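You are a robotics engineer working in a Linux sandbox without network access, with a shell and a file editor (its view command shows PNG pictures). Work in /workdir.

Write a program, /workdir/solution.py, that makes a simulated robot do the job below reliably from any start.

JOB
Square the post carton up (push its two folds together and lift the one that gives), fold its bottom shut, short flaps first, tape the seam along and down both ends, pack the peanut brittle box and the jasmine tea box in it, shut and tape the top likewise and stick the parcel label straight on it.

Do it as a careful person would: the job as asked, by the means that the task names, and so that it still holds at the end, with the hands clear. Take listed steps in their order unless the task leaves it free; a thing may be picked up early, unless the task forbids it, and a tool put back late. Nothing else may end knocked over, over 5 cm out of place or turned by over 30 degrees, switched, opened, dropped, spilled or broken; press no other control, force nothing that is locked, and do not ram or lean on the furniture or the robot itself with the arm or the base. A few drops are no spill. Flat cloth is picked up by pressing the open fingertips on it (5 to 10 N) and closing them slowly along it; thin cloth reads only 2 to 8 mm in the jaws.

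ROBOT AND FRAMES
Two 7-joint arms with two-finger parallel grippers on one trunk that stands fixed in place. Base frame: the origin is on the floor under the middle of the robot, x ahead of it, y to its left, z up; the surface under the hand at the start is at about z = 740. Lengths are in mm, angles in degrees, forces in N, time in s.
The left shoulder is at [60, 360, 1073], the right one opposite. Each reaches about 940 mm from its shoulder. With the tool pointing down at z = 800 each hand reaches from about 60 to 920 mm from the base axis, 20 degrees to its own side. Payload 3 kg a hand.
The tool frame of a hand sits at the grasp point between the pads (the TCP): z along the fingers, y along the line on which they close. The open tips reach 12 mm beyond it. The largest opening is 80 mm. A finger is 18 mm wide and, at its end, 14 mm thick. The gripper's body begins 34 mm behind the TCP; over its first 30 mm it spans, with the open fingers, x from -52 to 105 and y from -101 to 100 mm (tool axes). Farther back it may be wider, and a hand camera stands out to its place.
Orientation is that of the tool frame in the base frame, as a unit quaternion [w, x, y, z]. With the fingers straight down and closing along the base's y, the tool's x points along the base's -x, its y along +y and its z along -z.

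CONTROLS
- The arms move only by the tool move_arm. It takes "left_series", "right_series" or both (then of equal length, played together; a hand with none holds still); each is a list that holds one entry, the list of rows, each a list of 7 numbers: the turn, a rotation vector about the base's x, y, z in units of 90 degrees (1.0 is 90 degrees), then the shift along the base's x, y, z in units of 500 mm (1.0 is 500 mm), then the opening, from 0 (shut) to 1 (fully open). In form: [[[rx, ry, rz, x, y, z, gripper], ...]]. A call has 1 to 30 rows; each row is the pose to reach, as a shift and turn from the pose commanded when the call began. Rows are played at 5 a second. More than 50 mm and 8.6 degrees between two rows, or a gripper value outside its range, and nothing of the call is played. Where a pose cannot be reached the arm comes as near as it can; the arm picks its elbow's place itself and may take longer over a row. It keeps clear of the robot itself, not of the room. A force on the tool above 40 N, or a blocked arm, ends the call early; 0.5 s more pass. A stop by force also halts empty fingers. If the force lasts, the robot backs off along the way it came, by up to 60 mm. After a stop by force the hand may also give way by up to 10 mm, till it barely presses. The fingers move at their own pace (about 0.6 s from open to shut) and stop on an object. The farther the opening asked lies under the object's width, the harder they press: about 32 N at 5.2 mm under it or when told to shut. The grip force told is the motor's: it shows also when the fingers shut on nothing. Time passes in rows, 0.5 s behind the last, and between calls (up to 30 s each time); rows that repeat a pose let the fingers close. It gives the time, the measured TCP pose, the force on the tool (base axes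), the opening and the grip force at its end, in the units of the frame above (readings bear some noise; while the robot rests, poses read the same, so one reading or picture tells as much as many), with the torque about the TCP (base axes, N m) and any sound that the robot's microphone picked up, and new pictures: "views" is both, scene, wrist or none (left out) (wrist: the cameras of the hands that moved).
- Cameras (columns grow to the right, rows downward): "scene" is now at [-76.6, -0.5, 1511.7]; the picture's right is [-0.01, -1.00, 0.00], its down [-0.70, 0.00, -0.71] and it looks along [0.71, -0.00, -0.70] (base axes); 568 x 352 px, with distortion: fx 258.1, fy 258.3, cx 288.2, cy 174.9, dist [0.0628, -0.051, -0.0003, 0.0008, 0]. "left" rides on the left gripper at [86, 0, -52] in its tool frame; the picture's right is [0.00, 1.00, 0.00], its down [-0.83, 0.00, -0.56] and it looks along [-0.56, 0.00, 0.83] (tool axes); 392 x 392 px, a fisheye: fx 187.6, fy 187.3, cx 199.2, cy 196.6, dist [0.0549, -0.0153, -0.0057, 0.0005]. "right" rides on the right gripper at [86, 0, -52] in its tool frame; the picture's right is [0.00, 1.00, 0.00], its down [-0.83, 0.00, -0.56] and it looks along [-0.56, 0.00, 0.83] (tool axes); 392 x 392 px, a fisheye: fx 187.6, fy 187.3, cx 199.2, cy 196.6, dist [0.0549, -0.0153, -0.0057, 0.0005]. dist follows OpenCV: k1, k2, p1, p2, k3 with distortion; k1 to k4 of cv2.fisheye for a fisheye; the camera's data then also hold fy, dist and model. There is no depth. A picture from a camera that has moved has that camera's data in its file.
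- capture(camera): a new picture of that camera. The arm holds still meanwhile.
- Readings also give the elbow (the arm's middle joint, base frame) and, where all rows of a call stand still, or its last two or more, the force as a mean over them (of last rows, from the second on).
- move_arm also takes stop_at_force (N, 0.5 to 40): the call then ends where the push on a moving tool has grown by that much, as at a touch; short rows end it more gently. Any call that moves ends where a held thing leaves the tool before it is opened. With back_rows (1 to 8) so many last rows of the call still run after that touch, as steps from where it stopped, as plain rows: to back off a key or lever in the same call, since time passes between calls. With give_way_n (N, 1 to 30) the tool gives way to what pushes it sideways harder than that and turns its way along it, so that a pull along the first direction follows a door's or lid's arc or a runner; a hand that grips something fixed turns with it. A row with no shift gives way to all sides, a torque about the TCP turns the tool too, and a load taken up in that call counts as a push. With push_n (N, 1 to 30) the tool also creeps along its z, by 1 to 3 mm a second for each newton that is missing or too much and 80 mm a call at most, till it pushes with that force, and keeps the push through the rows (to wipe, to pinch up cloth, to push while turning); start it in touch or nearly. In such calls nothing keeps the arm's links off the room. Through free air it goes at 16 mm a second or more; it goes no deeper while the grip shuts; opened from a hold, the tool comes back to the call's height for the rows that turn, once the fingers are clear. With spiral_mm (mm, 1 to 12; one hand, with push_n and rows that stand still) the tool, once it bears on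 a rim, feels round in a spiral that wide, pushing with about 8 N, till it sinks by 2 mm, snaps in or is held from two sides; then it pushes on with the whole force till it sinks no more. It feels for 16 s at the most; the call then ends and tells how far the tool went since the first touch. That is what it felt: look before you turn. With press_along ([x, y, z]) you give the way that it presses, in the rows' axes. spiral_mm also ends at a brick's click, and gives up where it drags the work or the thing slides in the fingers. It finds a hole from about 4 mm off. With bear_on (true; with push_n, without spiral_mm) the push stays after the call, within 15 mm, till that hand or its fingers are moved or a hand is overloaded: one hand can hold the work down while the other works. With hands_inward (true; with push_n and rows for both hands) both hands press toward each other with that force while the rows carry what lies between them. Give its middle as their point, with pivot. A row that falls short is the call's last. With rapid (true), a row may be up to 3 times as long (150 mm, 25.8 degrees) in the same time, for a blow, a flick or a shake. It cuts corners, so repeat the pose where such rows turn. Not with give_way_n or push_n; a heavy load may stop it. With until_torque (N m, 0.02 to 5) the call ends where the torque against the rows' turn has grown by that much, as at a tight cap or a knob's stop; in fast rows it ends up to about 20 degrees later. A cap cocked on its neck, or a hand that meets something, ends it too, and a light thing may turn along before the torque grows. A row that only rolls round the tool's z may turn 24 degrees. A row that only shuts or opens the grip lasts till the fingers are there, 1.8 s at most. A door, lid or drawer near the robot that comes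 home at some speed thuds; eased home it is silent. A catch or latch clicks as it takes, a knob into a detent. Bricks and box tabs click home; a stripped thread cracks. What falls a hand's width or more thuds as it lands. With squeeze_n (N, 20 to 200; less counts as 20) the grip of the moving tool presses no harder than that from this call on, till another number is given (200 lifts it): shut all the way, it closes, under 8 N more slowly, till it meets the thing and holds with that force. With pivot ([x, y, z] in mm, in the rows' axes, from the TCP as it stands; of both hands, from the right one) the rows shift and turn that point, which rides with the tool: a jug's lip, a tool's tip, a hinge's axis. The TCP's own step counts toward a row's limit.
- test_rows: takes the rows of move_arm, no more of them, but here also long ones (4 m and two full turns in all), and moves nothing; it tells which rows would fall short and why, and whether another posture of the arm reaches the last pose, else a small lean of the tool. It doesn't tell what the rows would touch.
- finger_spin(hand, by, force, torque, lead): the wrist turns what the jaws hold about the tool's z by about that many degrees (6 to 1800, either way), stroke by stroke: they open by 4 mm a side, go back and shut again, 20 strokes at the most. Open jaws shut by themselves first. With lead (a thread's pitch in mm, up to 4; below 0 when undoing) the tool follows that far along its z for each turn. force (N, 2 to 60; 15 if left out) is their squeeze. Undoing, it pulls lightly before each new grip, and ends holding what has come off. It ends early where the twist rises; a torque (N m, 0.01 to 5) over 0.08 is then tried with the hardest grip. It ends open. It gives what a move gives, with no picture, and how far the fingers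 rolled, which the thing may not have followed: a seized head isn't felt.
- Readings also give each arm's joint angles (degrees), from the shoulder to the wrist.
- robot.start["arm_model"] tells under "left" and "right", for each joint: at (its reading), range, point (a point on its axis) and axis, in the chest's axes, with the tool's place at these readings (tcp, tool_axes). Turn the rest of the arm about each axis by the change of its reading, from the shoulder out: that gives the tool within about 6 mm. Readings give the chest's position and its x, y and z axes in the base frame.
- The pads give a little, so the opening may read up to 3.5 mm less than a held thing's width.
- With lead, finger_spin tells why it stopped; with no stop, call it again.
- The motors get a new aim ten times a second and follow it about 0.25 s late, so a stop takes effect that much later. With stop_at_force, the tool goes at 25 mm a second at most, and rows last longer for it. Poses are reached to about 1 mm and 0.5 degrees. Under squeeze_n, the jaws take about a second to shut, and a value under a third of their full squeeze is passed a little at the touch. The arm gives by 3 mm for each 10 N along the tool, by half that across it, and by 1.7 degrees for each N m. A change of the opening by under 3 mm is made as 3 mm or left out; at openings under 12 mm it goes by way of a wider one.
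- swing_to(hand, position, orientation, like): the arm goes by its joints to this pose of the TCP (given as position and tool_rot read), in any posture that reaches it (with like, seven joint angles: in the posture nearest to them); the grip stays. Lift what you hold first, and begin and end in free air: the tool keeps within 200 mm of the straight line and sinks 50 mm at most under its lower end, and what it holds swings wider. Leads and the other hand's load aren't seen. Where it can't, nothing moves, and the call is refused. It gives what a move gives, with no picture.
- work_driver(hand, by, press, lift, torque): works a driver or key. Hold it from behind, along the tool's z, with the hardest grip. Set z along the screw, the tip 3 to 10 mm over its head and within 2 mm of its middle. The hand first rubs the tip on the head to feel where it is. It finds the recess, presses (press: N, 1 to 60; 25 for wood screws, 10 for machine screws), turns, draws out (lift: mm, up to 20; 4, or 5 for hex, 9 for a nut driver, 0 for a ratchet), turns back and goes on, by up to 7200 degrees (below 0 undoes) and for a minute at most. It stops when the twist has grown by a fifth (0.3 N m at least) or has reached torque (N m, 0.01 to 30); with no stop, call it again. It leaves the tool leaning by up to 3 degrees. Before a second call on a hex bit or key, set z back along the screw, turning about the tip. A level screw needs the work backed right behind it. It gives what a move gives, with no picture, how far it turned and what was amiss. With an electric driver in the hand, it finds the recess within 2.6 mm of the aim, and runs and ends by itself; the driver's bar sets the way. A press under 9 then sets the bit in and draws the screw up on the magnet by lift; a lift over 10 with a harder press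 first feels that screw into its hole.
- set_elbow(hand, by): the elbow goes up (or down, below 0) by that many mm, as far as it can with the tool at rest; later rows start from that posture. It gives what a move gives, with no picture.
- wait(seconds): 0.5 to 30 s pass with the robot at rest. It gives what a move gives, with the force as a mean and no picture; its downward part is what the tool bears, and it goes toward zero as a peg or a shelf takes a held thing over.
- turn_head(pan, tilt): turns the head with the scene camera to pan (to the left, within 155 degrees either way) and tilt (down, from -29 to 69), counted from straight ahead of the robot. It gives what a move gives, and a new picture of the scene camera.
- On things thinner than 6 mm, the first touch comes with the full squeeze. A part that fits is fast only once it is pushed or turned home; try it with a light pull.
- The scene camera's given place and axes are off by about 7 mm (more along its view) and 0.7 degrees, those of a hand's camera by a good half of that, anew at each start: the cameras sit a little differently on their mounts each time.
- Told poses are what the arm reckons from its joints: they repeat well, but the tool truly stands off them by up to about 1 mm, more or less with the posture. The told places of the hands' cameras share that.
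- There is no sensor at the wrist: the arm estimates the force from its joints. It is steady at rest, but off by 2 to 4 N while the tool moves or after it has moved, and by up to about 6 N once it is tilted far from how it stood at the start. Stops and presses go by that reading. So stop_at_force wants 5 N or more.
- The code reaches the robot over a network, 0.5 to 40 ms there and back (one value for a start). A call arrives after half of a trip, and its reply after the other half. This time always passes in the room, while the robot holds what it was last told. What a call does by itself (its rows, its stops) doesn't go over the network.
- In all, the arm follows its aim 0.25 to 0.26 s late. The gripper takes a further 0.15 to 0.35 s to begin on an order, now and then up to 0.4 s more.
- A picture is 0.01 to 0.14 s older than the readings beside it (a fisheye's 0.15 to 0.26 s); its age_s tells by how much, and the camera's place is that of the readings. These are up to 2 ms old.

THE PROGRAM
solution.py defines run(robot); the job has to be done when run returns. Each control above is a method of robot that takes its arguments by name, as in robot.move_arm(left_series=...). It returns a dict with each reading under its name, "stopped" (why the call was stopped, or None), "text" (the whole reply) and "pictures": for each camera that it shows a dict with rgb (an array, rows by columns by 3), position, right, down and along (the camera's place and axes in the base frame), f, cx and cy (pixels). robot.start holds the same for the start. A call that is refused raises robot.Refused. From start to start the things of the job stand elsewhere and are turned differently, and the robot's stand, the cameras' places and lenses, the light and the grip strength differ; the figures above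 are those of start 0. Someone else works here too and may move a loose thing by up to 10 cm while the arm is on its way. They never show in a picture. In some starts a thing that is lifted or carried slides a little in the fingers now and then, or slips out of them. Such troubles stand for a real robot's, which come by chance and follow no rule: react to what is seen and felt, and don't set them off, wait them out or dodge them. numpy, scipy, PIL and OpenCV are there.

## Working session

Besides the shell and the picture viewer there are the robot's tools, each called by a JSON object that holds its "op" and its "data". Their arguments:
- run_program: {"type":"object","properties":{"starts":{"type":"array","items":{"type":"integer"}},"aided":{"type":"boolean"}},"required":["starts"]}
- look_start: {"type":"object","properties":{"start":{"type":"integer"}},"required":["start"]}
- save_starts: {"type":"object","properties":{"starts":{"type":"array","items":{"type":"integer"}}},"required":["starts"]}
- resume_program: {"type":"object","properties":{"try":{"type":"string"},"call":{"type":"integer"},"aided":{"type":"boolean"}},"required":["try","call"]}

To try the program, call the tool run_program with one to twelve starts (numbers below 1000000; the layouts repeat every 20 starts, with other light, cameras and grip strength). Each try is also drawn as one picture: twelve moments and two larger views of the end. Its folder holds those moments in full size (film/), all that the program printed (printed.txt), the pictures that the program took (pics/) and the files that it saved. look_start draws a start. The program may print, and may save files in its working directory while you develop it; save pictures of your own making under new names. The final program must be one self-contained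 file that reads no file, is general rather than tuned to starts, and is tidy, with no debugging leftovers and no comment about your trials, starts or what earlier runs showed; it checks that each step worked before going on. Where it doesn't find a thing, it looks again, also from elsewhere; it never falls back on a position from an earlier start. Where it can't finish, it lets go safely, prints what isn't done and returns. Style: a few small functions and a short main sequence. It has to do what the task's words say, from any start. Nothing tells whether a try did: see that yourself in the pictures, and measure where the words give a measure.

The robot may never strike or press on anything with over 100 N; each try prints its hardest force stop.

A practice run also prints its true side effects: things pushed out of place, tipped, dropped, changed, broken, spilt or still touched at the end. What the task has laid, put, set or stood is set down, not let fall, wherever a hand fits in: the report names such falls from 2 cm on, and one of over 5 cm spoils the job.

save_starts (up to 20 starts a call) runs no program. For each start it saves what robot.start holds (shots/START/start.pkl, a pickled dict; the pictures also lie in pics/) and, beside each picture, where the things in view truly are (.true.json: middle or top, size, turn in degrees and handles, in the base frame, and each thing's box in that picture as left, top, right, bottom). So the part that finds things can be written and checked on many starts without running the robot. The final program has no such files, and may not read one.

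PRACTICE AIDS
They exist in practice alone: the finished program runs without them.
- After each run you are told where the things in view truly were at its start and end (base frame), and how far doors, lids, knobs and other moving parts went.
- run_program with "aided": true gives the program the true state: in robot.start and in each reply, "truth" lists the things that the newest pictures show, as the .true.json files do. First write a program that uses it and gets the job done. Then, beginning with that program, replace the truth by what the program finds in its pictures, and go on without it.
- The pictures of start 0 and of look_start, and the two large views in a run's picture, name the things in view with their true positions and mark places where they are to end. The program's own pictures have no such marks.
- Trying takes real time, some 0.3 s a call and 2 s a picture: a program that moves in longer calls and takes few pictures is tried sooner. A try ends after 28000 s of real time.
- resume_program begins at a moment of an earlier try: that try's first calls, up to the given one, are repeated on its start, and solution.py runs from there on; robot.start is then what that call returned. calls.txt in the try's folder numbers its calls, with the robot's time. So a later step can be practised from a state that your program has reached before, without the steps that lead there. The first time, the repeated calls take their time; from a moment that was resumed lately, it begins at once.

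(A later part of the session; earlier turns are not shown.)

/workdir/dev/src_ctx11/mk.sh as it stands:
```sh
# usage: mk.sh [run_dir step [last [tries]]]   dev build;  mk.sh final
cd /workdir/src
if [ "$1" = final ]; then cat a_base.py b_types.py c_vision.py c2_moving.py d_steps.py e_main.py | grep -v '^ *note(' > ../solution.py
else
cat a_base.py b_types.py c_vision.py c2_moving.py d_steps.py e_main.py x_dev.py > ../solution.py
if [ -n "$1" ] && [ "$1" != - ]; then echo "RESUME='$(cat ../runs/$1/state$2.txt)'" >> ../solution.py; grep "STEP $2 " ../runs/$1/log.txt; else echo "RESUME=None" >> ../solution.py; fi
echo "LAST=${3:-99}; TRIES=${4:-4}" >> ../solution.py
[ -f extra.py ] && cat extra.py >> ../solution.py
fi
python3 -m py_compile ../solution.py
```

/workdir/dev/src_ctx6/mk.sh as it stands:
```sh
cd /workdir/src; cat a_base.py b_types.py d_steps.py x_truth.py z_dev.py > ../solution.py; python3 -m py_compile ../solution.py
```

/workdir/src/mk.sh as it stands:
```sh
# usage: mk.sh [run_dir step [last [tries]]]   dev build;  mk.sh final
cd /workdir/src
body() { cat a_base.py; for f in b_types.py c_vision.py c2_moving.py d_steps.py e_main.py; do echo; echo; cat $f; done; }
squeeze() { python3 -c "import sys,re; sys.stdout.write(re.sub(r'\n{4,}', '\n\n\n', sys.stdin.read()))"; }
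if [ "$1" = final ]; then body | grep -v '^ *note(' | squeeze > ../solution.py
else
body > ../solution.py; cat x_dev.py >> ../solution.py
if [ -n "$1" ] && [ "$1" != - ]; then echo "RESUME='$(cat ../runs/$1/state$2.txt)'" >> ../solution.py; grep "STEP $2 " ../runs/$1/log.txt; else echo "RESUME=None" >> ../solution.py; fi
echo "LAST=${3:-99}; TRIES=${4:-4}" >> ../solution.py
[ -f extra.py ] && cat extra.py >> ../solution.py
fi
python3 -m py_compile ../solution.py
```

```bash
cd /workdir/src; sed -n 1,330p d_steps.py
```

```text
# ---------------------------------------------------------------- squaring up

def slide(arms, start, goal):
    """Drags the flat carton under two fingertips. A place is (middle, yaw)."""
    def hands(place, height):
        ahead, left = heading(place[1])
        return {hand: (place[0] + spot + Z * (TABLE + height), tool(-Z, ahead), 0)
                for hand, spot in zip(HANDS, (left * 165 - ahead * nearer, -left * 130))}

    nearer = np.clip(stretch("left", (start[0] + heading(start[1])[1] * 165 + Z * TABLE, DOWN)) - 755, 0, 90)
    arms.go(**hands(start, 130))
    arms.go(step=20, **hands(start, 32))
    arms.go(step=4, hold=2, **hands(start, 19))
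    arms.go(step=8, swivel=2, hold=2, **hands(goal, 19))
    arms.go(step=20, **hands(goal, 120))


def raise_walls(arms, middle, yaw):
    """Pushes the folds together, lifts the right one and bends the walls past square so that they stay up."""
    ahead, left = heading(yaw)
    upright = tool(-Z, ahead)
    by_left = middle + left * 200 + Z * (TABLE + 14), upright, 0
    by_right = middle - left * 201 + Z * (TABLE + 15), upright, 0
    arms.go(left=shifted(by_left, Z * 90), right=shifted(by_right, Z * 90))
    arms.go(left=shifted(by_left, Z * 10), right=shifted(by_right, Z * 10), step=20)
    arms.go(left=by_left, right=by_right, step=4, hold=1)
    arms.touch("right", shifted(by_right, left * 40), 7)
    arms.go(left=shifted(by_left, -left * 12), right=shifted(arms.pose["right"], left * 12 + Z * 12), step=3, hold=2)

    def heel(angle):        # the left fold moves right as the walls rise, which makes room for the left hand
        return middle + left * (191 - min(80, WIDTH * (1 - cos(angle)))) + Z * (TABLE + BOARD)

    def crest(angle):       # the right fold
        return heel(angle) - left * (LENGTH + WIDTH * cos(angle) + BOARD * sin(angle)) + Z * WIDTH * sin(angle)

    def stop(angle, press=0):           # beside the left fold
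        lean = np.interp(angle, [42, 72], [0, 28])
        inward, up = lean / 3 * cos(angle) - BOARD * sin(angle) + press, lean / 3 * sin(angle) - 0.5
        return put((-9, 0, TIP), turn(ahead, -lean) @ upright, heel(angle) - left * inward + Z * up)

    def anchor(angle, press=0):         # on the foot of the left wall
        wall, outward = Z * sin(angle) - left * cos(angle), Z * cos(angle) + left * sin(angle)
        point = heel(angle) + wall * 12 + outward * (BOARD - press)
        return put((-9, 0, TIP), turn(ahead, -np.interp(angle, [40, 70], [0, 30])) @ upright, point)

    def lifter(angle, press=0):
        return put((9, 0, TIP), upright, crest(angle) + left * press - Z * 3)

    def fork(angle, press=0, away=0):   # the open fingers stand astride the right fold
        away += max(0, 14 * (np.tan(np.radians(max(0, angle - 90))) - np.tan(np.radians(12))))
        point = crest(angle) + left * (70 / cos(12) - away) + Z * (BOARD - press)
        return put((0, 35, TIP), tool(left * sin(12) - Z * cos(12), left), point, 70)

    def squeeze(angle):
        return np.interp(angle, [8, 20, 40], [12, 3, 2])

    def weight(angle):
        return np.interp(angle, [16, 30, 60, 72, 100, 115], [0, -2, -2, 4, 4, 0])

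    angles = [6, 8, 10, 13, 16, 20, 25, 30, 35, 40, 45, 50, 55, 58]
    arms.go(left=[stop(a, squeeze(a)) for a in angles], right=[lifter(a, squeeze(a)) for a in angles], step=7, hold=1)
    angles = np.linspace(52, 16, 8)
    arms.go(left=[stop(a) for a in angles], right=[lifter(a) for a in angles])
    off, on = lifter(16, -8), fork(16, 0, 10)
    arms.go(right=[off, shifted(off, Z * 90), shifted(on, Z * 90), shifted(on, Z * 30)])
    arms.go(right=[on, fork(16)], step=6)
    arms.go(left=[shifted(stop(16), left * 2 + Z * 12), anchor(17, -3), anchor(17, 1)], step=6, hold=1)
    angles = np.r_[np.linspace(20, 55, 9), np.linspace(59, 73, 5)]
    arms.go(left=[anchor(a, 1.5) for a in angles], right=[fork(a, weight(a)) for a in angles], step=6, hold=1)
    angles = np.linspace(76, 93, 6)
    arms.go_through(left=[shifted(anchor(73, 1.5), left * 85 * (cos(73) - cos(a))) for a in angles],
                    right=[fork(a, weight(a)) for a in angles], step=5, hold=1)
    p, r, _ = arms.pose["left"]
    arms.go(left=[(p + left * 10 + Z * 40, r, 0), (p + left * 30 + Z * 130, upright, 0),
                  (p + left * 150 + Z * 250, upright, 0)], step=30)
    for _ in range(2):
        arms.go(right=[fork(a, weight(a)) for a in np.linspace(96, 133, 10)], step=7, hold=10)
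        arms.go(right=[fork(a, np.interp(a, [100, 130], [-2, 0])) for a in np.linspace(130, 92, 8)], hold=1)
    easing = [fork(a, np.interp(a, [84, 90], [-8, -4])) for a in np.linspace(90, 75, 6)]
    arms.go(right=easing + [fork(75, -60, 10)], hold=1, step=10)


def square_up(arms, eyes):
    place = squaring_place(eyes)
    for _ in range(4):
        middle, yaw, skew = eyes.lying()
        if skew > 65:
            return
        if norm(middle - place[0]) > 12 or abs(yaw - place[1]) > 3:
            slide(arms, (middle, yaw), place)
            eyes.flat = vec(*place[0][:2], place[1], skew)
        else:
            raise_walls(arms, middle, yaw)
            eyes.flat = vec(*middle[:2], yaw, 86)
        park(arms, "left")
    raise Failed("the carton's walls do not stand")


def pinch_flap(arms, pinch, hover, like):
    arms.swing("left", shifted(pinch, hover), like)
    arms.go(left=[shifted(pinch, -pinch[1][:, 2] * 45), pinch], step=15)
    arms.take("left", "flap", 1.5, 7)


def set_carton_down(arms, pose):
    arms.go(left=shifted(pose, Z * 12), step=20)
    arms.touch("left", shifted(pose, -Z * 12), 5)
    arms.grip("left", 32)
    park(arms, "left")


def stand_up(arms, eyes, goal):
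    """Takes the lying carton by its upper flap and stands it bottom up at the goal (middle, yaw)."""
    middle, yaw, skew = eyes.lying()
    ahead, left = heading(yaw)
    edge = middle - left * WIDTH / 2 * cos(skew) - ahead * (DEPTH / 2 + FLAP) + Z * (TABLE + 5.5 + WIDTH * sin(skew))
    hold = tool(turn(Z, -15) @ ahead, Z)
    point = edge + ahead * 10
    park(arms, "right")
    pinch_flap(arms, (point, hold, 40), -hold[:, 2] * 60 + Y * 60 + Z * 80, POSTURE["pinch"])
    along, across = heading(goal[1])
    quarter = goal[1] + 90 - yaw
    rim = goal[0] + across * SIDE + along * WIDTH / 2 * cos(skew) + Z * (TABLE + 2 * FLAP + DEPTH - 10)

    def tipped(point, angle, swung):
        return point, turn(Z, swung) @ turn(left, angle) @ hold, 0

    arms.go(left=[tipped(point + Z * 40, 0, 0), tipped(point + Z * 150 + left * 30, 25, 0),
                  tipped(point + Z * 210 + left * 60, 60, 20), tipped(rim + Z * 90, 90, quarter)])
    set_carton_down(arms, tipped(rim, 90, quarter))
    eyes.standing(Carton(*goal, BOTTOM_UP, 85))


def recentre(arms, eyes, goal):
    """Carries the carton by its upright left flap to the goal, unless it stands there."""
    def by_flap(box, opening):
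        return box.at(0, SIDE, FLAP - 10), tool(box.along * sin(15) - Z * cos(15), box.across), opening

    box = eyes.standing()
    if norm(box.middle - goal[0]) < 10 and abs(box.yaw - goal[1]) < 4:
        return box
    park(arms, "right")
    pinch_flap(arms, by_flap(box, 50), Z * 70, POSTURE["rim"])
    placed_box = box._replace(middle=goal[0], yaw=goal[1])
    arms.go(left=shifted(by_flap(box, 0), Z * 12), step=6)
    set_carton_down(arms, by_flap(placed_box, 0))
    return eyes.standing(placed_box.folded(left=0))


# ---------------------------------------------------------------- folding an end shut

HOLDING = 22                        # N with which the left hand holds the carton while it is taped


def crease_short(arms, box, end):
    """Rolls a short flap (end 1: far, -1: near) over under a fingertip on its edge."""
    rotation = leaning(box.along, 20)

    def on_edge(angle, lift=0):
        point = box.at(end * (END - FLAP * sin(angle)), 10, FLAP * cos(angle) + 1.5 * sin(angle) - SHORT_DROP + lift)
        return put((-9, -end * 47, TIP), rotation, point, 80)

    arms.go(right=on_edge(0, 50))
    arms.go(right=on_edge(0, 9), step=20)
    felt = arms.touch("right", on_edge(0, -10)) - 12
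    arms.go(right=[on_edge(a, felt * cos(a)) for a in np.linspace(0, 93, 16)], hold=2)
    arms.go(right=[on_edge(a, felt * cos(a)) for a in np.linspace(93, 40, 6)] + [on_edge(37, 60)], hold=1)


def overbend_short(arms, box, end):
    """Presses a creased short flap into the carton, so that it springs back less."""
    rotation = tool(-Z * cos(10) - box.along * end * sin(10), box.along)

    def on_face(angle, lift=0):
        radius, spot = (43, 54) if angle < 80 else (29, 40)
        point = box.at(end * (END - radius * sin(angle) + 1.75 * cos(angle)), 0,
                       radius * cos(angle) + 1.75 * sin(angle) - SHORT_DROP + lift)
        return put((0, -end * spot, TIP), rotation, point, 80)

    arms.go(right=on_face(48, 100))
    arms.go(right=on_face(48, 6), step=20)
    arms.go(right=[on_face(a) for a in np.linspace(48, 126, 14)], hold=5)
    arms.go(right=[on_face(a) for a in np.linspace(126, 60, 10)], hold=1)
    arms.go(right=on_face(60, 110))


def fold_left_flap(arms, box):
    """The long flaps jam on raised short ones, so the right hand keeps those down until the left flap traps them."""
    def on_shorts(lift):
        return put((-9, 0, TIP), leaning(box.along, 20), box.at(0, 4, lift - SHORT_DROP), 80)

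    def on_edge(angle, lift=0, away=0):
        point = box.at(-92, SIDE - FLAP * sin(angle) + away, FLAP * cos(angle) + 1.75 * sin(angle) + lift)
        return put((9, 47, TIP - 10), from_side(box.along, 1, np.interp(angle, [45, 85], [0, 25])), point, 80)

    start = box.flaps[0]
    arms.swing("left", on_edge(start, 70, 90), POSTURE["fold"])
    arms.go(right=on_shorts(130))
    arms.go(right=on_shorts(42), step=15)
    arms.go(right=on_shorts(1), step=5, hold=2)
    arms.go(left=[on_edge(start, 30), on_edge(start, 10)], step=20)
    felt = arms.touch("left", on_edge(start, -10)) - 12.5
    arms.go(left=[on_edge(a, np.interp(a, [15, 35], [felt, 0])) for a in np.arange(start, 44, 3)], hold=2)
    arms.go(right=[on_shorts(30), on_shorts(160)], step=12)
    arms.go(left=[on_edge(a) for a in np.linspace(45, 91, 12)], hold=2)
    arms.go(left=[on_edge(a) for a in np.linspace(90, 30, 9)] + [on_edge(30, 40, 40), on_edge(30, 120, 160)])


def fold_right_flap(arms, box):
    def on_edge(angle, lift=0):
        point = box.at(0, FLAP * sin(angle) - SIDE, FLAP * cos(angle) + 1.75 * sin(angle) + lift)
        return put((np.interp(angle, [60, 90], [0, -3]), 0, TIP), leaning(box.along, 20), point, 80)

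    start = box.flaps[1]
    arms.go(right=on_edge(start, 50))
    arms.go(right=on_edge(start, 12), step=15)
    felt = arms.touch("right", on_edge(start, -8)) - 11
    angles = np.arange(start, 91, 4)
    arms.go(right=[on_edge(a, np.interp(a, [15, 35, 80, 90], [felt, -1, 0, 2])) for a in angles], hold=2)
    arms.go(right=[on_edge(a) for a in np.linspace(90, 30, 9)] + [on_edge(30, 80)])


def hold_seam(arms, box):
    """The left hand presses both long flaps shut at the near end."""
    def astride(lift, opening):
        rotation = tool(box.along * sin(50) - Z * cos(50), box.across)
        return put((9, 0, TIP), rotation, box.at(-65, 0, 1.75 + lift), opening)

    arms.swing("left", shifted(astride(130, 76), -box.along * 60), POSTURE["hold seam"])
    arms.go(left=astride(80, 76))
    arms.go(left=astride(55, 76), step=15)
    arms.go(left=[astride(*a) for a in ((40, 70), (30, 56), (20, 46), (10, 40), (2, 40), (-5, 40))], step=4, hold=2)
    arms.bear_down("left", HOLDING)
    if arms.pose["left"][0][2] > astride(5, 40)[0][2]:
        raise Failed("the flaps do not lie flat")


def shut(arms, eyes, goal):
    """Folds the flaps that still stand, the short ones first, and leaves the left hand holding them down."""
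    def stands(flap):
        return eyes.box.flaps[FLAPS.index(flap)] < 22

    def check(flap, **angles):
        eyes.standing(eyes.box.folded(**angles))
        if stands(flap):
            raise Failed("the %s flap still stands" % flap)

    eyes.standing()
    if stands("left"):
        for flap, end in ("near", -1), ("far", 1):
            if stands(flap):
                crease_short(arms, eyes.box, end)
                check(flap, **{flap: 47})
        for flap, end in ("near", -1), ("far", 1):
            overbend_short(arms, eyes.box, end)
            check(flap, **{flap: 66})
        fold_left_flap(arms, recentre(arms, eyes, goal))
        check("left", left=44, near=85, far=85)
    if stands("right"):
        fold_right_flap(arms, eyes.box)
        check("right", left=40, right=45)
    hold_seam(arms, eyes.box)
    return eyes.standing(eyes.box.folded(left=90, right=90, near=90, far=90))


# ---------------------------------------------------------------- taping

def take_gun(arms, eyes):
    gun = eyes.thing(GUN)
    arms.go(right=shifted(gun_grasp(gun), Z * 50))
    arms.go(right=gun_grasp(gun), step=5, stop_at_force=12)
    arms.take("right", GUN, 18, 26)
    eyes.gun_home = eyes.gun_home or gun


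def gun_place(eyes, at_work):
    """Where the gun was found; during the work farther right, if it would be in the carton's way there."""
    home = eyes.gun_home or eyes.things[GUN]
    return home._replace(middle=home.middle - Y * 170) if at_work and home.middle[1] > -500 else home


def lay_gun_down(arms, eyes, place, height):
    arms.rise("right", height, step=6 if height < 900 else 25)
    arms.go(right=opened(at_height(gun_grasp(place), height), 0), step=20, swivel=5)
    set_down(arms, "right", gun_grasp(place))
    eyes.things[GUN] = place


def move_gun(arms, eyes, at_work):
    """Lays the gun in its place, unless it lies there."""
    def misplaced():
        gun, place = eyes.thing(GUN), gun_place(eyes, at_work)
        return norm(gun.middle - place.middle) > 20 or abs(gun.yaw - place.yaw) > 10

    if misplaced():
        take_gun(arms, eyes)
        lay_gun_down(arms, eyes, gun_place(eyes, at_work), 810)
        if misplaced():
            raise Failed("the gun does not lie in its place")


def gun_pose(box, sag, x, z, slope):
    """The right hand's pose with the roller's axis at that place and the gun pointing at that slope."""
    head = -box.along * cos(slope) + Z * sin(slope)
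    gun = np.column_stack([head, np.cross(-box.across, head), -box.across])
    return box.at(x, 0, z) + gun @ (GRIP - ROLLER), gun @ turn(Y, -sag) @ DOWN, 0


def bring_gun(arms, eyes, box):
    """Holds the gun head down beside the carton. Returns the angle by which it has sagged in the jaws on the way."""
    take_gun(arms, eyes)
    lying = eyes.handle_distance()
    arms.rise("right", 810, step=6)
    arms.rise("right", 900, step=15)
    note("gun")
    beside = shifted(gun_pose(box, 0, 60, 50, -100), -box.across * 160)
    arms.go(right=[at_height((box.at(0, -280, 0), DOWN, 0), 1000), beside], step=25, swivel=6, hold=2)
    sag = bearing((LENS[0], lying - eyes.handle_distance()))
    note("sag", lying, sag)
    if abs(sag) > 14:
        raise Failed("the gun has slid in the fingers")
    return sag


def hold_side(arms, box):
    """The left hand leaves the seam to the gun and bears on the flap beside it."""
    def beside(lift):
        return put((9, 0, TIP), from_side(box.along, 1, 45), box.at(10, 60, 1.75 + lift), 80)

    held = arms.pose["left"]
```

```bash
cd /workdir/src; sed -n 331,640p d_steps.py; cat e_main.py x_dev.py
```

```text
    arms.go(left=[shifted(held, Z * 20 - box.along * 20), shifted(held, Z * 90 - box.along * 60 + box.across * 140)],
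            step=20)
    arms.swing("left", shifted(beside(70), box.across * 90), POSTURE["hold side"])
    arms.go(left=beside(10), step=20)
    arms.go(left=beside(-5), step=2, hold=1)
    arms.bear_down("left", HOLDING)


def tape(arms, eyes, box):
    """Up the far wall, along the seam, down the near wall, and cut. The gun gives sideways, so the roller's path
    lies inside the carton's outline, except round the near corner, where it would jam. The gun points straight at the
    near wall, or the push would twist it in the jaws."""
    def roll(path, step, hold=1):
        arms.go_through(HOLDING, right=[gun_at(*point) for point in path], step=step, swivel=2, hold=hold)

    gun_at = partial(gun_pose, box, bring_gun(arms, eyes, box))
    if arms.pose["left"][0][2] > box.hinge + 60:
        raise Failed("the left hand had to leave the seam for a look")
    arms.go(right=[gun_at(138, 60, -100), gun_at(138, -52, -100)], step=20)
    roll([(115, -52, -100)], step=3, hold=3)
    roll([(115, -4, -100), (114, 5, -101), (109, 10, -104), (100, 10.5, -109), (70, 9, -118)], step=4)
    hold_side(arms, box)
    roll([(0, 6, -130), (-95, 5, -137), (-108, 8, -139)], step=5)
    roll([(-113 - 14 * sin(a), 12 * cos(a) + 1, -140 - a / 3) for a in np.linspace(15, 90, 6)]
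         + [(-128, -9, -178), (-119, -9, -178)], step=3, hold=2)
    roll([(-114, -56, -168)], step=3)
    roll([(-118, -57, -138), (-120, -57, -127)], step=40)
    roll([(-153, -58, -127)], step=4, hold=0)
    arms.go(right=[shifted(gun_at(-150, -30, -115), -box.across * 140)], step=20, swivel=5)
    note("gun")
    lay_gun_down(arms, eyes, gun_place(eyes, True), 980)
    arms.go(left=shifted(arms.pose["left"], Z * 60 + box.across * 40), step=20)
    park(arms, "left")


def seal(arms, eyes, goal):
    tape(arms, eyes, shut(arms, eyes, goal))
    if not eyes.taped():
        raise Failed("the tape has not taken")


# ---------------------------------------------------------------- turning over

def both(poses):
    """Turns a list of poses of both hands into a list for each hand."""
    return {hand: [pose[hand] for pose in poses] for hand in HANDS}


def roll_onto_end(arms, eyes, goal):
    """Clamps the long walls between the hands and rolls the carton onto its far end."""
    def hands(point, yaw, roll=0, gap=-7.0):
        along, across = heading(yaw)
        return {hand: put((0, 0, TIP), turn(across, roll) @ from_side(along, side, 0),
                          point + across * side * (WIDTH / 2 + BOARD + gap), 44) for hand, side in zip(HANDS, (1, -1))}

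    def rolled(roll):
        level = (start + (end - start) * roll / 90) * vec(1, 1, 0)
        point = level + Z * (TABLE + 183.5 * sin(roll) + 152 * cos(roll) + 18)
        return hands(point, box.yaw + (goal[1] - box.yaw) * roll / 90, roll)

    box, along = eyes.standing(), heading(goal[1])[0]
    start, end = box.at(-70, 0, -25), goal[0] + along * 57 + Z * (TABLE + 183.5)
    for hand, pose in hands(start + Z * 150, box.yaw, gap=50).items():
        arms.swing(hand, pose, POSTURE[hand + " clamp"])
    arms.go(step=25, **hands(start, box.yaw, gap=14))
    arms.go(step=3, hold=1, **hands(start, box.yaw))
    arms.go(step=12, swivel=4, **both([rolled(a) for a in range(0, 91, 10)]))
    arms.go(step=3, hold=1, **hands(end, goal[1], 90))
    arms.go(step=4, **hands(end, goal[1], 90, 14))
    arms.go(**both([hands(end + Z * 20, goal[1], 90, 40), hands(end + Z * 170, goal[1], 90, 70)]))
    park(arms, *HANDS)
    eyes.ended = vec(*(goal[0] + along * 31)[:2], goal[1])
    eyes.on_end()


def tip_upright(arms, eyes, goal):
    """Takes the carton from its end by the left flap and stands it on its bottom."""
    def tipped(angle, clear):
        level = (point + (rim - point) * angle / 90) * vec(1, 1, 0)
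        rotation = turn(Z, (goal[1] - yaw) * angle / 90) @ turn(across, angle) @ hold
        return level + Z * (TABLE + 168 * sin(angle) + 113.5 * cos(angle) + clear), rotation, 0

    middle, yaw, flap = eyes.on_end()
    along, across = heading(yaw)
    hold = tool(along, -across)
    point = middle - along * (DEPTH / 2 + FLAP - 10) + across * (SIDE - 65 * sin(flap)) + Z * (TABLE + 113.5)
    rim = goal[0] + heading(goal[1])[1] * SIDE
    park(arms, "right")
    pinch_flap(arms, (point, hold, 40), Z * 120 - along * 50, POSTURE["pinch side"])
    arms.go(left=[tipped(a, 30) for a in range(0, 91, 15)], step=25, swivel=6)
    set_carton_down(arms, tipped(90, 0))
    eyes.standing(Carton(*goal, UPRIGHT))


# ---------------------------------------------------------------- packing

def on_long_flaps(box, angles, radius, face, pitch, lift=0, away=0):
    """Both hands on the inner (face 1) or outer (-1) faces of the long flaps, which are folded in by these angles."""
    poses = {}
    for hand, side, angle in zip(HANDS, (1, -1), angles):
        overhang = 17 * np.tan(np.radians(max(0, 90 - pitch + angle))) if face > 0 else 0
        gap = face * (BOARD / 2 + overhang + away)
        y, z = SIDE - radius * sin(angle) - gap * cos(angle), radius * cos(angle) - gap * sin(angle)
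        poses[hand] = put((9 * face, 0, TIP), from_side(box.along, side, pitch), box.at(0, side * y, z + lift), 80)
    return poses


def spread_flaps(arms, eyes):
    """Bends the long flaps outward, so that a hand fits into the carton."""
    box = eyes.standing()
    start = vec(*box.flaps[:2])
    for hand, pose in on_long_flaps(box, (-30, -30), 58, 1, 62, lift=150).items():
        arms.swing(hand, pose, POSTURE[hand + " spread"])
    arms.go(step=20, **both([on_long_flaps(box, start, 58, 1, 62, lift, 8) for lift in (60, 0)]))
    arms.go(step=6, hold=4, **both([on_long_flaps(box, angles, 58, 1, 62) for angles in np.linspace(start, -64, 12)]))
    arms.go(step=10, **both([on_long_flaps(box, (a, a), 58, 1, 62) for a in (-55, -45, -35, -25)]))
    arms.go(**on_long_flaps(box, (-25, -25), 58, 1, 62, 120))
    park(arms, "left")
    if max(eyes.standing(box.folded(left=-30, right=-30)).flaps[:2]) > -18:
        raise Failed("the flaps do not stay spread")


def raise_flaps(arms, eyes):
    """Pushes the spread flaps back upright."""
    box = eyes.standing()
    start = vec(*box.flaps[:2])
    for hand, pose in on_long_flaps(box, start, 62, -1, 35, 130, 40).items():
        arms.swing(hand, pose, POSTURE[hand + " clamp"])
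    arms.go(step=20, **on_long_flaps(box, start, 62, -1, 35, 0, 20))
    arms.go(step=6, hold=4, **both([on_long_flaps(box, angles, 62, -1, 35) for angles in np.linspace(start, 3.5, 8)]))
    arms.go(**both([on_long_flaps(box, (0, 0), 62, -1, 35, 0, 40), on_long_flaps(box, (0, 0), 62, -1, 35, 160, 80)]))
    park(arms, *HANDS)
    if min(eyes.standing(box.folded(left=-9, right=-9)).flaps[:2]) < -20:
        raise Failed("the flaps do not stay up")


PACKING_YAW = -4                    # turned so, the carton suits the left wrist
INSET, ASIDE, LEAN = 1, -3, 20      # a grasp with which the hand and its camera just fit into the carton


def grasps(goods, depths=(INSET,), tilts=(0,), asides=(ASIDE,), leans=(LEAN,)):
    """Grasps across a box, each from both sides; the one that is easier to reach comes first."""
    for depth, tilt, aside, lean in product(depths, tilts, asides, leans):
        pair = [(goods.middle + lengthwise * aside + Z * (TABLE + goods.size[2] - depth),
                 turn(lengthwise, tilt) @ leaning(closing, lean), goods.size[1] + 20)
                for lengthwise, closing in (heading(goods.yaw), heading(goods.yaw + 180))]
        yield from sorted(pair, key=partial(stretch, "left"))


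def ease(others, grasp):
    """The room and the reach that a grasp leaves, as far as they matter."""
    return min(room(grasp, others), 755 - stretch("left", grasp), 20)


def handiest(goods, others):
    return max(grasps(goods), key=partial(ease, others))


def carton_block(middle, yaw):
    return Thing(middle, yaw, (228, 234, 176))


def take_goods(arms, name, grasp):
    width = KINDS[name].size[1]
    arms.swing("left", at_height(grasp, 990), overhand("left", grasp))
    arms.go(left=shifted(grasp, Z * 35), step=25)
    arms.go(left=grasp, step=5, stop_at_force=10)
    arms.take("left", name, width - 8, width + 2, (width - 4, width - 7))
    note("goods", name)


def free_place(eyes, goods, grasp, others):
    """The nearest place where a box will be easy to take, and the grasp as it will be there."""
    options = product(grid(np.arange(380, 760, 15), np.arange(40, 340, 15), 0).reshape(-1, 3), (0, -45, 45, -90, 90))
    for middle, angle in sorted(options, key=lambda option: norm(option[0] - goods.middle) + abs(option[1])):
        moved = Thing(middle, goods.yaw + angle, goods.size)
        release = middle + turn(Z, angle) @ (grasp[0] - goods.middle), turn(Z, angle) @ grasp[1], grasp[2]
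        if (middle[0] > np.polyval(eyes.front, middle[1]) + 65
                and min(other.gap(moved.outline()) for other in others) > 40
                and ease(others, release) > 10 and ease(others, handiest(moved, others)) >= 20):
            return moved, release
    raise Failed("there is no free place for a box")


def make_room(arms, eyes, name, carton, coming=()):
    """Moves a box to where the hand fits round it, now and when the coming blocks stand too. Returns the grasp there.
    A grasp by its top edges alone keeps the hand above its neighbours."""
    others = eyes.obstacles(name) + [carton]
    later = [*others, *coming]
    for _ in range(3):
        goods = eyes.thing(name)
        if ease(later, handiest(goods, later)) > 10:
            return handiest(goods, later)
        asides = vec(0, -0.15, 0.15, -0.3, 0.3, -0.42, 0.42) * goods.size[0]
        grasp = max(grasps(goods, (3, -5), (0, -6, 6), asides, (0, 15, 30)), key=lambda g: min(12, ease(others, g)))
        moved, release = free_place(eyes, goods, grasp, later)
        note("drag", name[:3], moved.middle - goods.middle, moved.yaw - goods.yaw, grasp[0] - goods.middle, grasp[1][2, 1:], ease(others, grasp))
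        take_goods(arms, name, grasp)
        arms.go(left=[opened(shifted(pose, Z * 110), None) for pose in (grasp, release)], step=20, swivel=5)
        set_down(arms, "left", release)
        eyes.things[name] = moved
    raise Failed("there is no room for the hand round the " + name)


def clear_space(arms, eyes):
    """Chooses where the bottom and the top will be shut, and frees the boxes while the carton is still flat."""
    if not eyes.places:
        eyes.places.update(bottom=working_place(eyes, 150), top=working_place(eyes, 178))
    note("work", eyes.places)
    flat = Thing(vec(*eyes.flat[:2], 0), eyes.flat[2], (252, 374, 10))
    for name in PEANUT, TEA:
        make_room(arms, eyes, name, flat, [carton_block(*eyes.places["top"])])
    park(arms, "left")


def pack(arms, eyes, name, floor):
    """Sets a box into the carton, that high above the table."""
    box, (_, width, height) = eyes.standing(), KINDS[name].size
    if eyes.on_carton(name, floor) is None:
        park(arms, "right")
        take_goods(arms, name, make_room(arms, eyes, name, carton_block(box.middle, box.yaw)))
        arms.rise("left", 1010, step=25)
        place = box.middle + box.across * ASIDE + Z * (TABLE + floor + height - INSET), leaning(-box.along, LEAN), None
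        beside = shifted(at_height(place, 1010), box.across * 190)
        arms.swing("left", beside, POSTURE["pack"])
        arms.go(left=at_height(place, 975), step=25)
        note("goods", name)
        if arms.touch("left", shifted(place, -Z * 12), 6) > 27:
            raise Failed("the %s catches on something" % name)
        arms.grip("left", width + 14)
        arms.go(left=[at_height(place, 975), beside], step=20)
        arms.swing("left", PARKED["left"], POSTURE["left parked"])
        if eyes.on_carton(name, floor) is None:
            raise Failed("the %s does not lie in the carton" % name)
    del eyes.things[name]


# ---------------------------------------------------------------- labelling

def take_label(arms, eyes):
    """Pinches the end that overhangs the feeder and peels the label off."""
    label = eyes.thing(LABEL)
    ahead = heading(label.yaw)[0]
    pinch = put((0, 0, TIP), pitched(ahead), label.middle - ahead * 39 + Z * (TABLE + label.size[2] + 8), 44)
    arms.swing("left", shifted(pinch, Z * 110 - ahead * 50), POSTURE["pinch label"])
    arms.go(left=shifted(pinch, -ahead * 35), step=20)
    arms.go(left=pinch, step=6, hold=1)
    arms.grip("left", 0)
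    note("pinched")
    arms.go(left=opened(shifted(pinch, Z * 70 - ahead * 18), 0), step=4)
    arms.rise("left", 1000, step=15)
    note("up")
    bed = label.middle + grid(range(-25, 26, 5), range(-25, 26, 5), TABLE + label.size[2])
    if coloured(colours_at(eyes.picture("left"), bed), "white").mean() > 0.4:
        raise Failed("the label is still on its feeder")
    park(arms, "left")


def lay_label(arms, box):
    """Sets the label's free end on the parcel, lays the rest down after it and draws the finger out from under it."""
    def laid(angle, lift=0):
        return box.at(39 - 84 * cos(angle), 28, 21.25 + 84 * sin(angle) + lift), pitched(box.along), 0

    arms.swing("left", laid(56, 50), POSTURE["stick label"])
    arms.go(left=laid(56), step=8, hold=1)
    note("first")
    arms.go(left=[laid(a) for a in np.linspace(52, 0, 14)], hold=2)
    arms.go(left=opened(shifted(laid(0), (box.along + Z) * 4.5), 12), hold=2)
    arms.go(left=shifted(arms.pose["left"], -box.along * 40), step=2, hold=1)
    arms.rise("left", 980)
    note("up")


def check_label(eyes):
    place = eyes.on_carton(LABEL, eyes.standing().hinge + BOARD / 2 - TABLE - KINDS[LABEL].size[2])
    note("label", place)
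    if place is None or abs(place[2]) > 8:
        raise Failed("the label is not straight on the parcel")


def stick_label(arms, eyes):
    if arms.pose["left"][2] == 0:       # the fingers are still shut on it
        box = eyes.standing()
        park(arms, "right")
        lay_label(arms, box)
        park(arms, "left")
    check_label(eyes)


def press_label(arms, eyes):
    """Presses the label down spot by spot; rubbing would drag the parcel. A dab may end early, by force."""
    def dab(x, opening):
        rotation = tool(box.along * sin(35) - Z * cos(35), box.across)
        return [put((9, 0, TIP), rotation, box.at(x, 28, lift), opening) for lift in (6, -1, -1, -1, 6)]

    box = eyes.standing()
    park(arms, "right")
    arms.swing("left", shifted(dab(0, 6)[0], Z * 100), POSTURE["hold seam"])
    for opening, xs in (6, range(50, -51, -10)), (44, range(-50, 51, 10)):
        arms.go(left=dab(xs[0], opening)[0], step=15, hold=3)
        for x in xs:
            arms.move(left=dab(x, opening), step=12)
    arms.rise("left", 980)
    note("done")
    park(arms, "left")
    check_label(eyes)
# ---------------------------------------------------------------- the job

def persist(arms, step, tries=4):
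    """Whether a step worked. Each step begins with a look at how things stand, so it can be tried again."""
    for attempt in range(tries + 1):
        try:
            if attempt:
                back_off(arms)
            if attempt < tries:
                step()
                return True
        except (Failed, arms.robot.Refused, cv2.error) as trouble:
            print("Backing off:", trouble)
    return False


def job(arms, eyes):
    """The steps, in their order."""
    places = eyes.places
    return [
        ("look round", lambda: (eyes.calibrate(), eyes.survey())),
        ("move the gun out of the way", lambda: move_gun(arms, eyes, at_work=True)),
        ("make room for the work", lambda: clear_space(arms, eyes)),
        ("square the carton up", lambda: square_up(arms, eyes)),
        ("stand it bottom up", lambda: stand_up(arms, eyes, places["bottom"])),
        ("shut and tape the bottom", lambda: seal(arms, eyes, places["bottom"])),
        ("roll the carton onto its end", lambda: roll_onto_end(arms, eyes, places["top"])),
        ("stand it upright", lambda: tip_upright(arms, eyes, (places["top"][0], PACKING_YAW))),
        ("spread its flaps", lambda: spread_flaps(arms, eyes)),
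        ("pack the " + PEANUT, lambda: pack(arms, eyes, PEANUT, BOARD)),
        ("pack the " + TEA, lambda: pack(arms, eyes, TEA, BOARD + KINDS[PEANUT].size[2])),
        ("raise the flaps", lambda: raise_flaps(arms, eyes)),
        ("turn the carton for taping", lambda: recentre(arms, eyes, places["top"])),
        ("shut and tape the top", lambda: seal(arms, eyes, places["top"])),
        ("put the gun back", lambda: move_gun(arms, eyes, at_work=False)),
        ("take the label", lambda: take_label(arms, eyes)),
        ("stick it on", lambda: stick_label(arms, eyes)),
        ("press it down", lambda: press_label(arms, eyes)),
        ("clear the hands", lambda: park(arms, *HANDS)),
    ]


def run(robot):
    arms = Arms(robot)
    steps = job(arms, Eyes(arms))
    while steps and persist(arms, steps[0][1]):
        del steps[0]
    if steps:
        print("Not done:", "; ".join(name for name, _ in steps))


# ================================================================ development harness
import pickle, base64, traceback, time
np.set_printoptions(precision=1, suppress=True, linewidth=200)
NC=[0]; TRUTH={}; G={}; _print=print
def log(*a): _print('#%d'%NC[0],*a,file=open('log.txt','a'))
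def print(*a): log(*a); _print('#%d'%NC[0],*[str(x)[:170] for x in a])
class Spy:
    def __init__(s,r):
        s.r=r; s.start=r.start; s.Refused=r.Refused
        for t in r.start.get('truth') or []: TRUTH[t['name']]=t
    def __getattr__(s,n):
        def f(**k):
            NC[0]+=1; r=getattr(s.r,n)(**k)
            for t in r.get('truth') or []: TRUTH[t['name']]=dict(t,call=NC[0])
            if 'left_joint angles' in r:
                I=lambda k:[int(x) for x in r[k]]
                open('joints.txt','a').write('%d %s L %s %s F%s w%.1f R %s %s F%s w%.1f %s %s\n'%(NC[0],n,I('left_joint angles'),I('left_position'),I('left_wrist_force'),r['left_grip_width'],I('right_joint angles'),I('right_position'),I('right_wrist_force'),r['right_grip_width'],(r.get('stopped') or '')[:60],[v for k,v in r.items() if 'sound' in k] or ''))
            return r
        return f
def fresh(): return {n:t for n,t in TRUTH.items() if t.get('call',0)>=NC[0]}
def note(tag,*a):
    arms=G['arms']
    if tag in('gun','goods'):
        h='right' if tag=='gun' else 'left'; arms.picture(h); g=fresh().get('red tape gun' if tag=='gun' else a[0]); p,R=arms.measured(h)
        log(tag,g and ((vec(*g['centre'])-p)@R,g.get('tilt')),arms.width(h),arms.state[h+'_gripper_force'])
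    elif not a:
        arms.picture('left'); g=fresh().get(LABEL,{}); log(tag,arms.pose['left'][0],[g.get(k) for k in('centre','yaw','tilt','foot_top_z','size')],arms.state['left_wrist_force'],arms.width('left'))
    else: log(tag,*a)
_locate,_calibrate,_persist=locate,calibrate,persist
def locate(picture,shape,colour,guess,*a):
    v,q=_locate(picture,shape,colour,guess,*a); T=fresh(); t=''
    n={'yellow':PEANUT,'green':TEA,'gun':'red tape gun','white':LABEL}.get(colour)
    if n in T: t=vec(*T[n]['centre'][:2],T[n]['yaw'])
    if not n:
        t=[T[k].get('top',T[k].get('centre'))[:2]+[T[k].get('yaw')] for k in('post carton inside','post carton') if k in T][:1]
        t+=[round(x['now']) for k,x in sorted(T.items()) if k.endswith(('bottom' if len(v)==8 and shape.args[0]>900 else 'top')+' flap') and len(v)>4]
    log('  see',colour,picture['model'][:4],v,'%.2f'%q,t); return v,q
def calibrate(*a):
    r=_calibrate(*a); log('  cal',r[0],r[1],'%.2f'%r[2]); return r
def run(robot):
    arms=G['arms']=Arms(Spy(robot)); eyes=Eyes(arms); first=0
    if RESUME:
        first,state,pose,NC[0]=pickle.loads(base64.b64decode(RESUME)); eyes.__dict__.update(state); arms.pose=pose
        for k in 'things','box':
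            v=getattr(eyes,k); setattr(eyes,k,{n:Thing(*t) for n,t in v.items()} if k=='things' else v and Carton(*v))
    for k,(name,step) in enumerate(job(arms,eyes)):
        if k<first: continue
        if k>LAST: break
        st={n:v for n,v in eyes.__dict__.items() if n!='arms'}; st['things']={n:tuple(t) for n,t in st['things'].items()}; st['box']=st['box'] and tuple(st['box'])
        open('state%d.txt'%k,'w').write(base64.b64encode(pickle.dumps((k,st,arms.pose,NC[0]))).decode()); log('STEP',k,name)
        try:
            if not _persist(arms,step,TRIES): print('NOT DONE',name); return
        except Exception as e:
            print('NOT DONE',name,repr(e)); log(traceback.format_exc()); return
    print('DONE',arms.state['time_s'])
```

```bash
cd /workdir/src; sh mk.sh - 0 5 1; tail -3 ../solution.py; cd /workdir/runs; ls 100_start129 100_start113; tail -30 100_start113/calls.txt | cut -c1-220; cat 100_start113/printed.txt
```

```text
    print('DONE',arms.state['time_s'])
RESUME=None
LAST=5; TRIES=1
100_start113:
calls.txt
film
film.png
pics
printed.txt
solution.py

100_start129:
calls.txt
film
film.png
pics
printed.txt
solution.py
292 523.1 s move_arm
293 523.2 s capture
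294 524.6 s move_arm
295 527.9 s swing_to
296 529.0 s move_arm
297 531.1 s swing_to
298 531.1 s capture
299 533.6 s move_arm
300 533.6 s capture
301 534.8 s move_arm
302 536.8 s swing_to
303 536.9 s capture
304 539.4 s swing_to
305 540.5 s move_arm
306 540.6 s capture
307 541.8 s move_arm
308 544.2 s swing_to
309 544.2 s capture
310 546.9 s swing_to
311 548.0 s move_arm
312 548.0 s capture
313 549.2 s move_arm
314 551.8 s swing_to
315 551.9 s capture
316 554.3 s move_arm
317 554.4 s capture
318 555.6 s move_arm
319 557.5 s swing_to
320 557.5 s capture
321 559.2 s wait
Backing off: stopped in row 29 (right hand): the held thing left the tool; the commanded pose is now the measured one
Backing off: the tape gun is not to be seen
Backing off: the tape gun is not to be seen
Backing off: the tape gun is not to be seen
Not done: shut and tape the bottom; roll the carton onto its end; stand it upright; spread its flaps; pack the peanut brittle box; pack the jasmine tea box; raise the flaps; turn the carton for taping; shut and tape the top; put the gun back; take the label; stick it on; press it down; clear the hands
```

{"op": "run_program", "data": {"starts": [129,113,112], "aided": true}}

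```text
start 129: the program crashed; ended at 57 s after 49 calls; force stops 0; side effects: none; picture: runs/101_start129/film.png
truly, at the start (base frame, mm): post carton middle [569.0, -109.0, 742.0], turned -100.0 degrees; peanut brittle box middle [418.0, 150.0, 758.0], turned 177.0 degrees; post carton inside top [525.0, -101.0, 818.0], turned -100.0 degrees; jasmine tea box middle [502.0, 292.0, 760.0], turned -157.0 degrees; parcel label middle [584.0, 135.0, 815.0], turned -94.0 degrees; label feeder middle [609.0, 134.0, 777.0], turned -94.0 degrees; leaflet middle [824.0, -150.0, 873.0], turned -92.0 degrees; post carton front top flap middle [656.0, -125.0, 742.0], turned to 0.0 degrees (shut 90.0, open 0.0); post carton left top flap middle [659.0, -90.0, 748.0], turned to 0.0 degrees (shut 90.0, open 0.0); post carton left wall middle [575.0, -74.0, 748.0], turned to 2.0 degrees (shut 90.0, open 0.0); post carton back top flap middle [630.0, -272.0, 751.0], turned to 0.0 degrees (shut 90.0, open 0.0); post carton back wall middle [542.0, -256.0, 751.0], turned to 178.0 degrees (shut 90.0, open 0.0); post carton left bottom flap middle [492.0, -59.0, 748.0], turned to 0.0 degrees (shut 90.0, open 0.0); post carton front bottom flap middle [482.0, -93.0, 742.0], turned to 0.0 degrees (shut 90.0, open 0.0); post carton back bottom flap middle [455.0, -241.0, 751.0], turned to 0.0 degrees (shut 90.0, open 0.0); red tape gun middle [499.0, -435.0, 769.0], turned -6.0 degrees
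truly, at the end (base frame, mm): peanut brittle box middle [418.0, 150.0, 758.0], turned 177.0 degrees; post carton inside top [525.0, -101.0, 818.0], turned -100.0 degrees; jasmine tea box middle [502.0, 292.0, 760.0], turned -157.0 degrees; parcel label middle [584.0, 135.0, 815.0], turned -94.0 degrees; red tape gun middle [500.0, -604.0, 769.0], turned -7.0 degrees; post carton right wall middle [536.0, -291.0, 744.0], turned to 2.0 degrees (shut 90.0, open 0.0); post carton right bottom flap middle [452.0, -276.0, 744.0], turned to -0.0 degrees (shut 90.0, open 0.0); post carton right top flap middle [620.0, -306.0, 744.0], turned to -0.0 degrees (shut 90.0, open 0.0)
truly, parts that move: post carton front top flap turns from 90 (shut) to 0 (open) degrees: 0 at the start, 0 to 0 on the way, 0 at the end; post carton left top flap turns from 90 (shut) to 0 (open) degrees: 0 at the start, 0 to 0 on the way, 0 at the end; post carton left wall turns from 90 (shut) to 0 (open) degrees: 2 at the start, 2 to 2 on the way, 2 at the end; post carton back top flap turns from 90 (shut) to 0 (open) degrees: 0 at the start, 0 to 0 on the way, 0 at the end; post carton back wall turns from 90 (shut) to 0 (open) degrees: 178 at the start, 178 to 178 on the way, 178 at the end; post carton left bottom flap turns from 90 (shut) to 0 (open) degrees: 0 at the start, 0 to 0 on the way, 0 at the end; post carton front bottom flap turns from 90 (shut) to 0 (open) degrees: 0 at the start, 0 to 0 on the way, 0 at the end; post carton back bottom flap turns from 90 (shut) to 0 (open) degrees: 0 at the start, 0 to 0 on the way, 0 at the end
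Traceback (most recent call last):
  File "solution.py", line 1577, in run
    open('state%d.txt'%k,'w').write(base64.b64encode(pickle.dumps((k,st,arms.pose,NC[0]))).decode()); log('STEP',k,name)
                                                     ~~~~~~~~~~~~^^^^^^^^^^^^^^^^^^^^^^^^
_pickle.PicklingError: Can't pickle <class '<run_path>.Thing'>: import of module '<run_path>' failed

start 113: the program ran to its end; ended at 22 s after 20 calls; force stops 0; side effects: none; picture: runs/101_start113/film.png
truly, at the start (base frame, mm): post carton middle [616.0, -299.0, 742.0], turned -87.0 degrees; peanut brittle box middle [540.0, -72.0, 758.0], turned -21.0 degrees; post carton inside top [571.0, -302.0, 818.0], turned -87.0 degrees; jasmine tea box middle [554.0, 116.0, 760.0], turned -18.0 degrees; parcel label middle [695.0, -13.0, 815.0], turned -69.0 degrees; label feeder middle [719.0, -4.0, 777.0], turned -69.0 degrees; post carton back bottom flap middle [536.0, -454.0, 751.0], turned to 0.0 degrees (shut 90.0, open 0.0); post carton back wall middle [625.0, -449.0, 751.0], turned to 178.0 degrees (shut 90.0, open 0.0); post carton front bottom flap middle [527.0, -304.0, 742.0], turned to 0.0 degrees (shut 90.0, open 0.0); post carton left bottom flap middle [529.0, -269.0, 748.0], turned to 0.0 degrees (shut 90.0, open 0.0); post carton back top flap middle [713.0, -443.0, 751.0], turned to 0.0 degrees (shut 90.0, open 0.0); post carton left wall middle [614.0, -264.0, 748.0], turned to 2.0 degrees (shut 90.0, open 0.0); red tape gun middle [614.0, -665.0, 769.0], turned 27.0 degrees; post carton front top flap middle [705.0, -294.0, 742.0], turned to 0.0 degrees (shut 90.0, open 0.0); post carton left top flap middle [699.0, -259.0,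 748.0], turned to 0.0 degrees (shut 90.0, open 0.0)
truly, at the end (base frame, mm): post carton middle [616.0, -299.0, 742.0], turned -87.0 degrees; peanut brittle box middle [540.0, -72.0, 758.0], turned -21.0 degrees; post carton inside top [571.0, -302.0, 818.0], turned -87.0 degrees; jasmine tea box middle [554.0, 116.0, 760.0], turned -18.0 degrees; parcel label middle [695.0, -13.0, 815.0], turned -69.0 degrees; post carton back bottom flap middle [536.0, -454.0, 751.0], turned to 0.0 degrees (shut 90.0, open 0.0); red tape gun middle [614.0, -665.0, 769.0], turned 27.0 degrees
truly, parts that move: post carton back bottom flap turns from 90 (shut) to 0 (open) degrees: 0 at the start, 0 to 0 on the way, 0 at the end; post carton back wall turns from 90 (shut) to 0 (open) degrees: 178 at the start, 178 to 178 on the way, 178 at the end; post carton front bottom flap turns from 90 (shut) to 0 (open) degrees: 0 at the start, 0 to 0 on the way, 0 at the end; post carton left bottom flap turns from 90 (shut) to 0 (open) degrees: 0 at the start, 0 to 0 on the way, 0 at the end; post carton back top flap turns from 90 (shut) to 0 (open) degrees: 0 at the start, 0 to 0 on the way, 0 at the end; post carton left wall turns from 90 (shut) to 0 (open) degrees: 2 at the start, 2 to 2 on the way, 2 at the end; post carton front top flap turns from 90 (shut) to 0 (open) degrees: 0 at the start, 0 to 0 on the way, 0 at the end; post carton left top flap turns from 90 (shut) to 0 (open) degrees: 0 at the start, 0 to 0 on the way, 0 at the end
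#19 Backing off: the flat carton is not to be seen
#20 NOT DONE look round

start 112: the program ran to its end; ended at 429 s after 210 calls; force stops 0; side effects: none; picture: runs/101_start112/film.png
truly, at the start (base frame, mm): post carton middle [607.0, -178.0, 742.0], turned -95.0 degrees; peanut brittle box middle [595.0, 42.0, 758.0], turned 167.0 degrees; post carton inside top [563.0, -174.0, 818.0], turned -95.0 degrees; jasmine tea box middle [639.0, 143.0, 760.0], turned 43.0 degrees; parcel label middle [785.0, 123.0, 815.0], turned -80.0 degrees; post carton back bottom flap middle [506.0, -319.0, 751.0], turned to 0.0 degrees (shut 90.0, open 0.0); post carton back wall middle [594.0, -327.0, 751.0], turned to 178.0 degrees (shut 90.0, open 0.0); label feeder middle [811.0, 128.0, 777.0], turned -80.0 degrees; post carton back top flap middle [683.0, -335.0, 751.0], turned to 0.0 degrees (shut 90.0, open 0.0); post carton front bottom flap middle [519.0, -170.0, 742.0], turned to 0.0 degrees (shut 90.0, open 0.0); post carton left bottom flap middle [526.0, -135.0, 748.0], turned to 0.0 degrees (shut 90.0, open 0.0); post carton left wall middle [610.0, -143.0, 748.0], turned to 2.0 degrees (shut 90.0, open 0.0); post carton front top flap middle [696.0, -186.0, 742.0], turned to 0.0 degrees (shut 90.0, open 0.0); red tape gun middle [682.0, -541.0, 769.0], turned 23.0 degrees; post carton left top flap middle [695.0, -150.0, 748.0], turned to 0.0 degrees (shut 90.0, open 0.0)
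truly, at the end (base frame, mm): post carton middle [595.0, -313.0, 866.0], turned 4.0 degrees; peanut brittle box middle [595.0, 42.0, 758.0], turned 167.0 degrees; post carton inside top [590.0, -237.0, 911.0], turned 4.0 degrees; jasmine tea box middle [639.0, 143.0, 760.0], turned 43.0 degrees; parcel label middle [785.0, 123.0, 815.0], turned -80.0 degrees; post carton right bottom flap middle [663.0, -232.0, 913.0], turned to 90.0 degrees (shut 90.0, open 0.0); post carton front bottom flap middle [592.0, -275.0, 917.0], turned to 90.2 degrees (shut 90.0, open 0.0); post carton back bottom flap middle [588.0, -198.0, 917.0], turned to 90.3 degrees (shut 90.0, open 0.0); post carton right wall middle [702.0, -230.0, 866.0], turned to 89.9 degrees (shut 90.0, open 0.0); post carton left bottom flap middle [516.0, -241.0, 913.0], turned to 90.0 degrees (shut 90.0, open 0.0); post carton back wall middle [585.0, -160.0, 866.0], turned to 90.1 degrees (shut 90.0, open 0.0); post carton right top flap middle [702.0, -230.0, 782.0], turned to 0.0 degrees (shut 90.0, open 0.0); post carton left wall middle [478.0, -244.0, 866.0], turned to 89.9 degrees (shut 90.0, open 0.0); post carton front top flap middle [595.0, -313.0, 778.0], turned to 0.7 degrees (shut 90.0, open 0.0); post carton back top flap middle [585.0, -161.0, 778.0], turned to 1.2 degrees (shut 90.0, open 0.0); leaflet middle [988.0, -250.0, 873.0], turned -86.0 degrees
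truly, parts that move: post carton back bottom flap turns from 90 (shut) to 0 (open) degrees: 0 at the start, -2.1 to 90.3 on the way, 90.3 at the end; post carton back wall turns from 90 (shut) to 0 (open) degrees: 178 at the start, 47.2 to 178 on the way, 90.1 at the end; post carton back top flap turns from 90 (shut) to 0 (open) degrees: 0 at the start, -0.9 to 2.4 on the way, 1.2 at the end; post carton front bottom flap turns from 90 (shut) to 0 (open) degrees: 0 at the start, -1.5 to 90.3 on the way, 90.2 at the end; post carton left bottom flap turns from 90 (shut) to 0 (open) degrees: 0 at the start, 0 to 119.7 on the way, 90 at the end; post carton left wall turns from 90 (shut) to 0 (open) degrees: 2 at the start, 2 to 132.8 on the way, 89.9 at the end; post carton front top flap turns from 90 (shut) to 0 (open) degrees: 0 at the start, 0 to 2.5 on the way, 0.7 at the end; post carton left top flap turns from 90 (shut) to 0 (open) degrees: 0 at the start, 0 to 0 on the way, 0 at the end
#210 DONE 429.2
```

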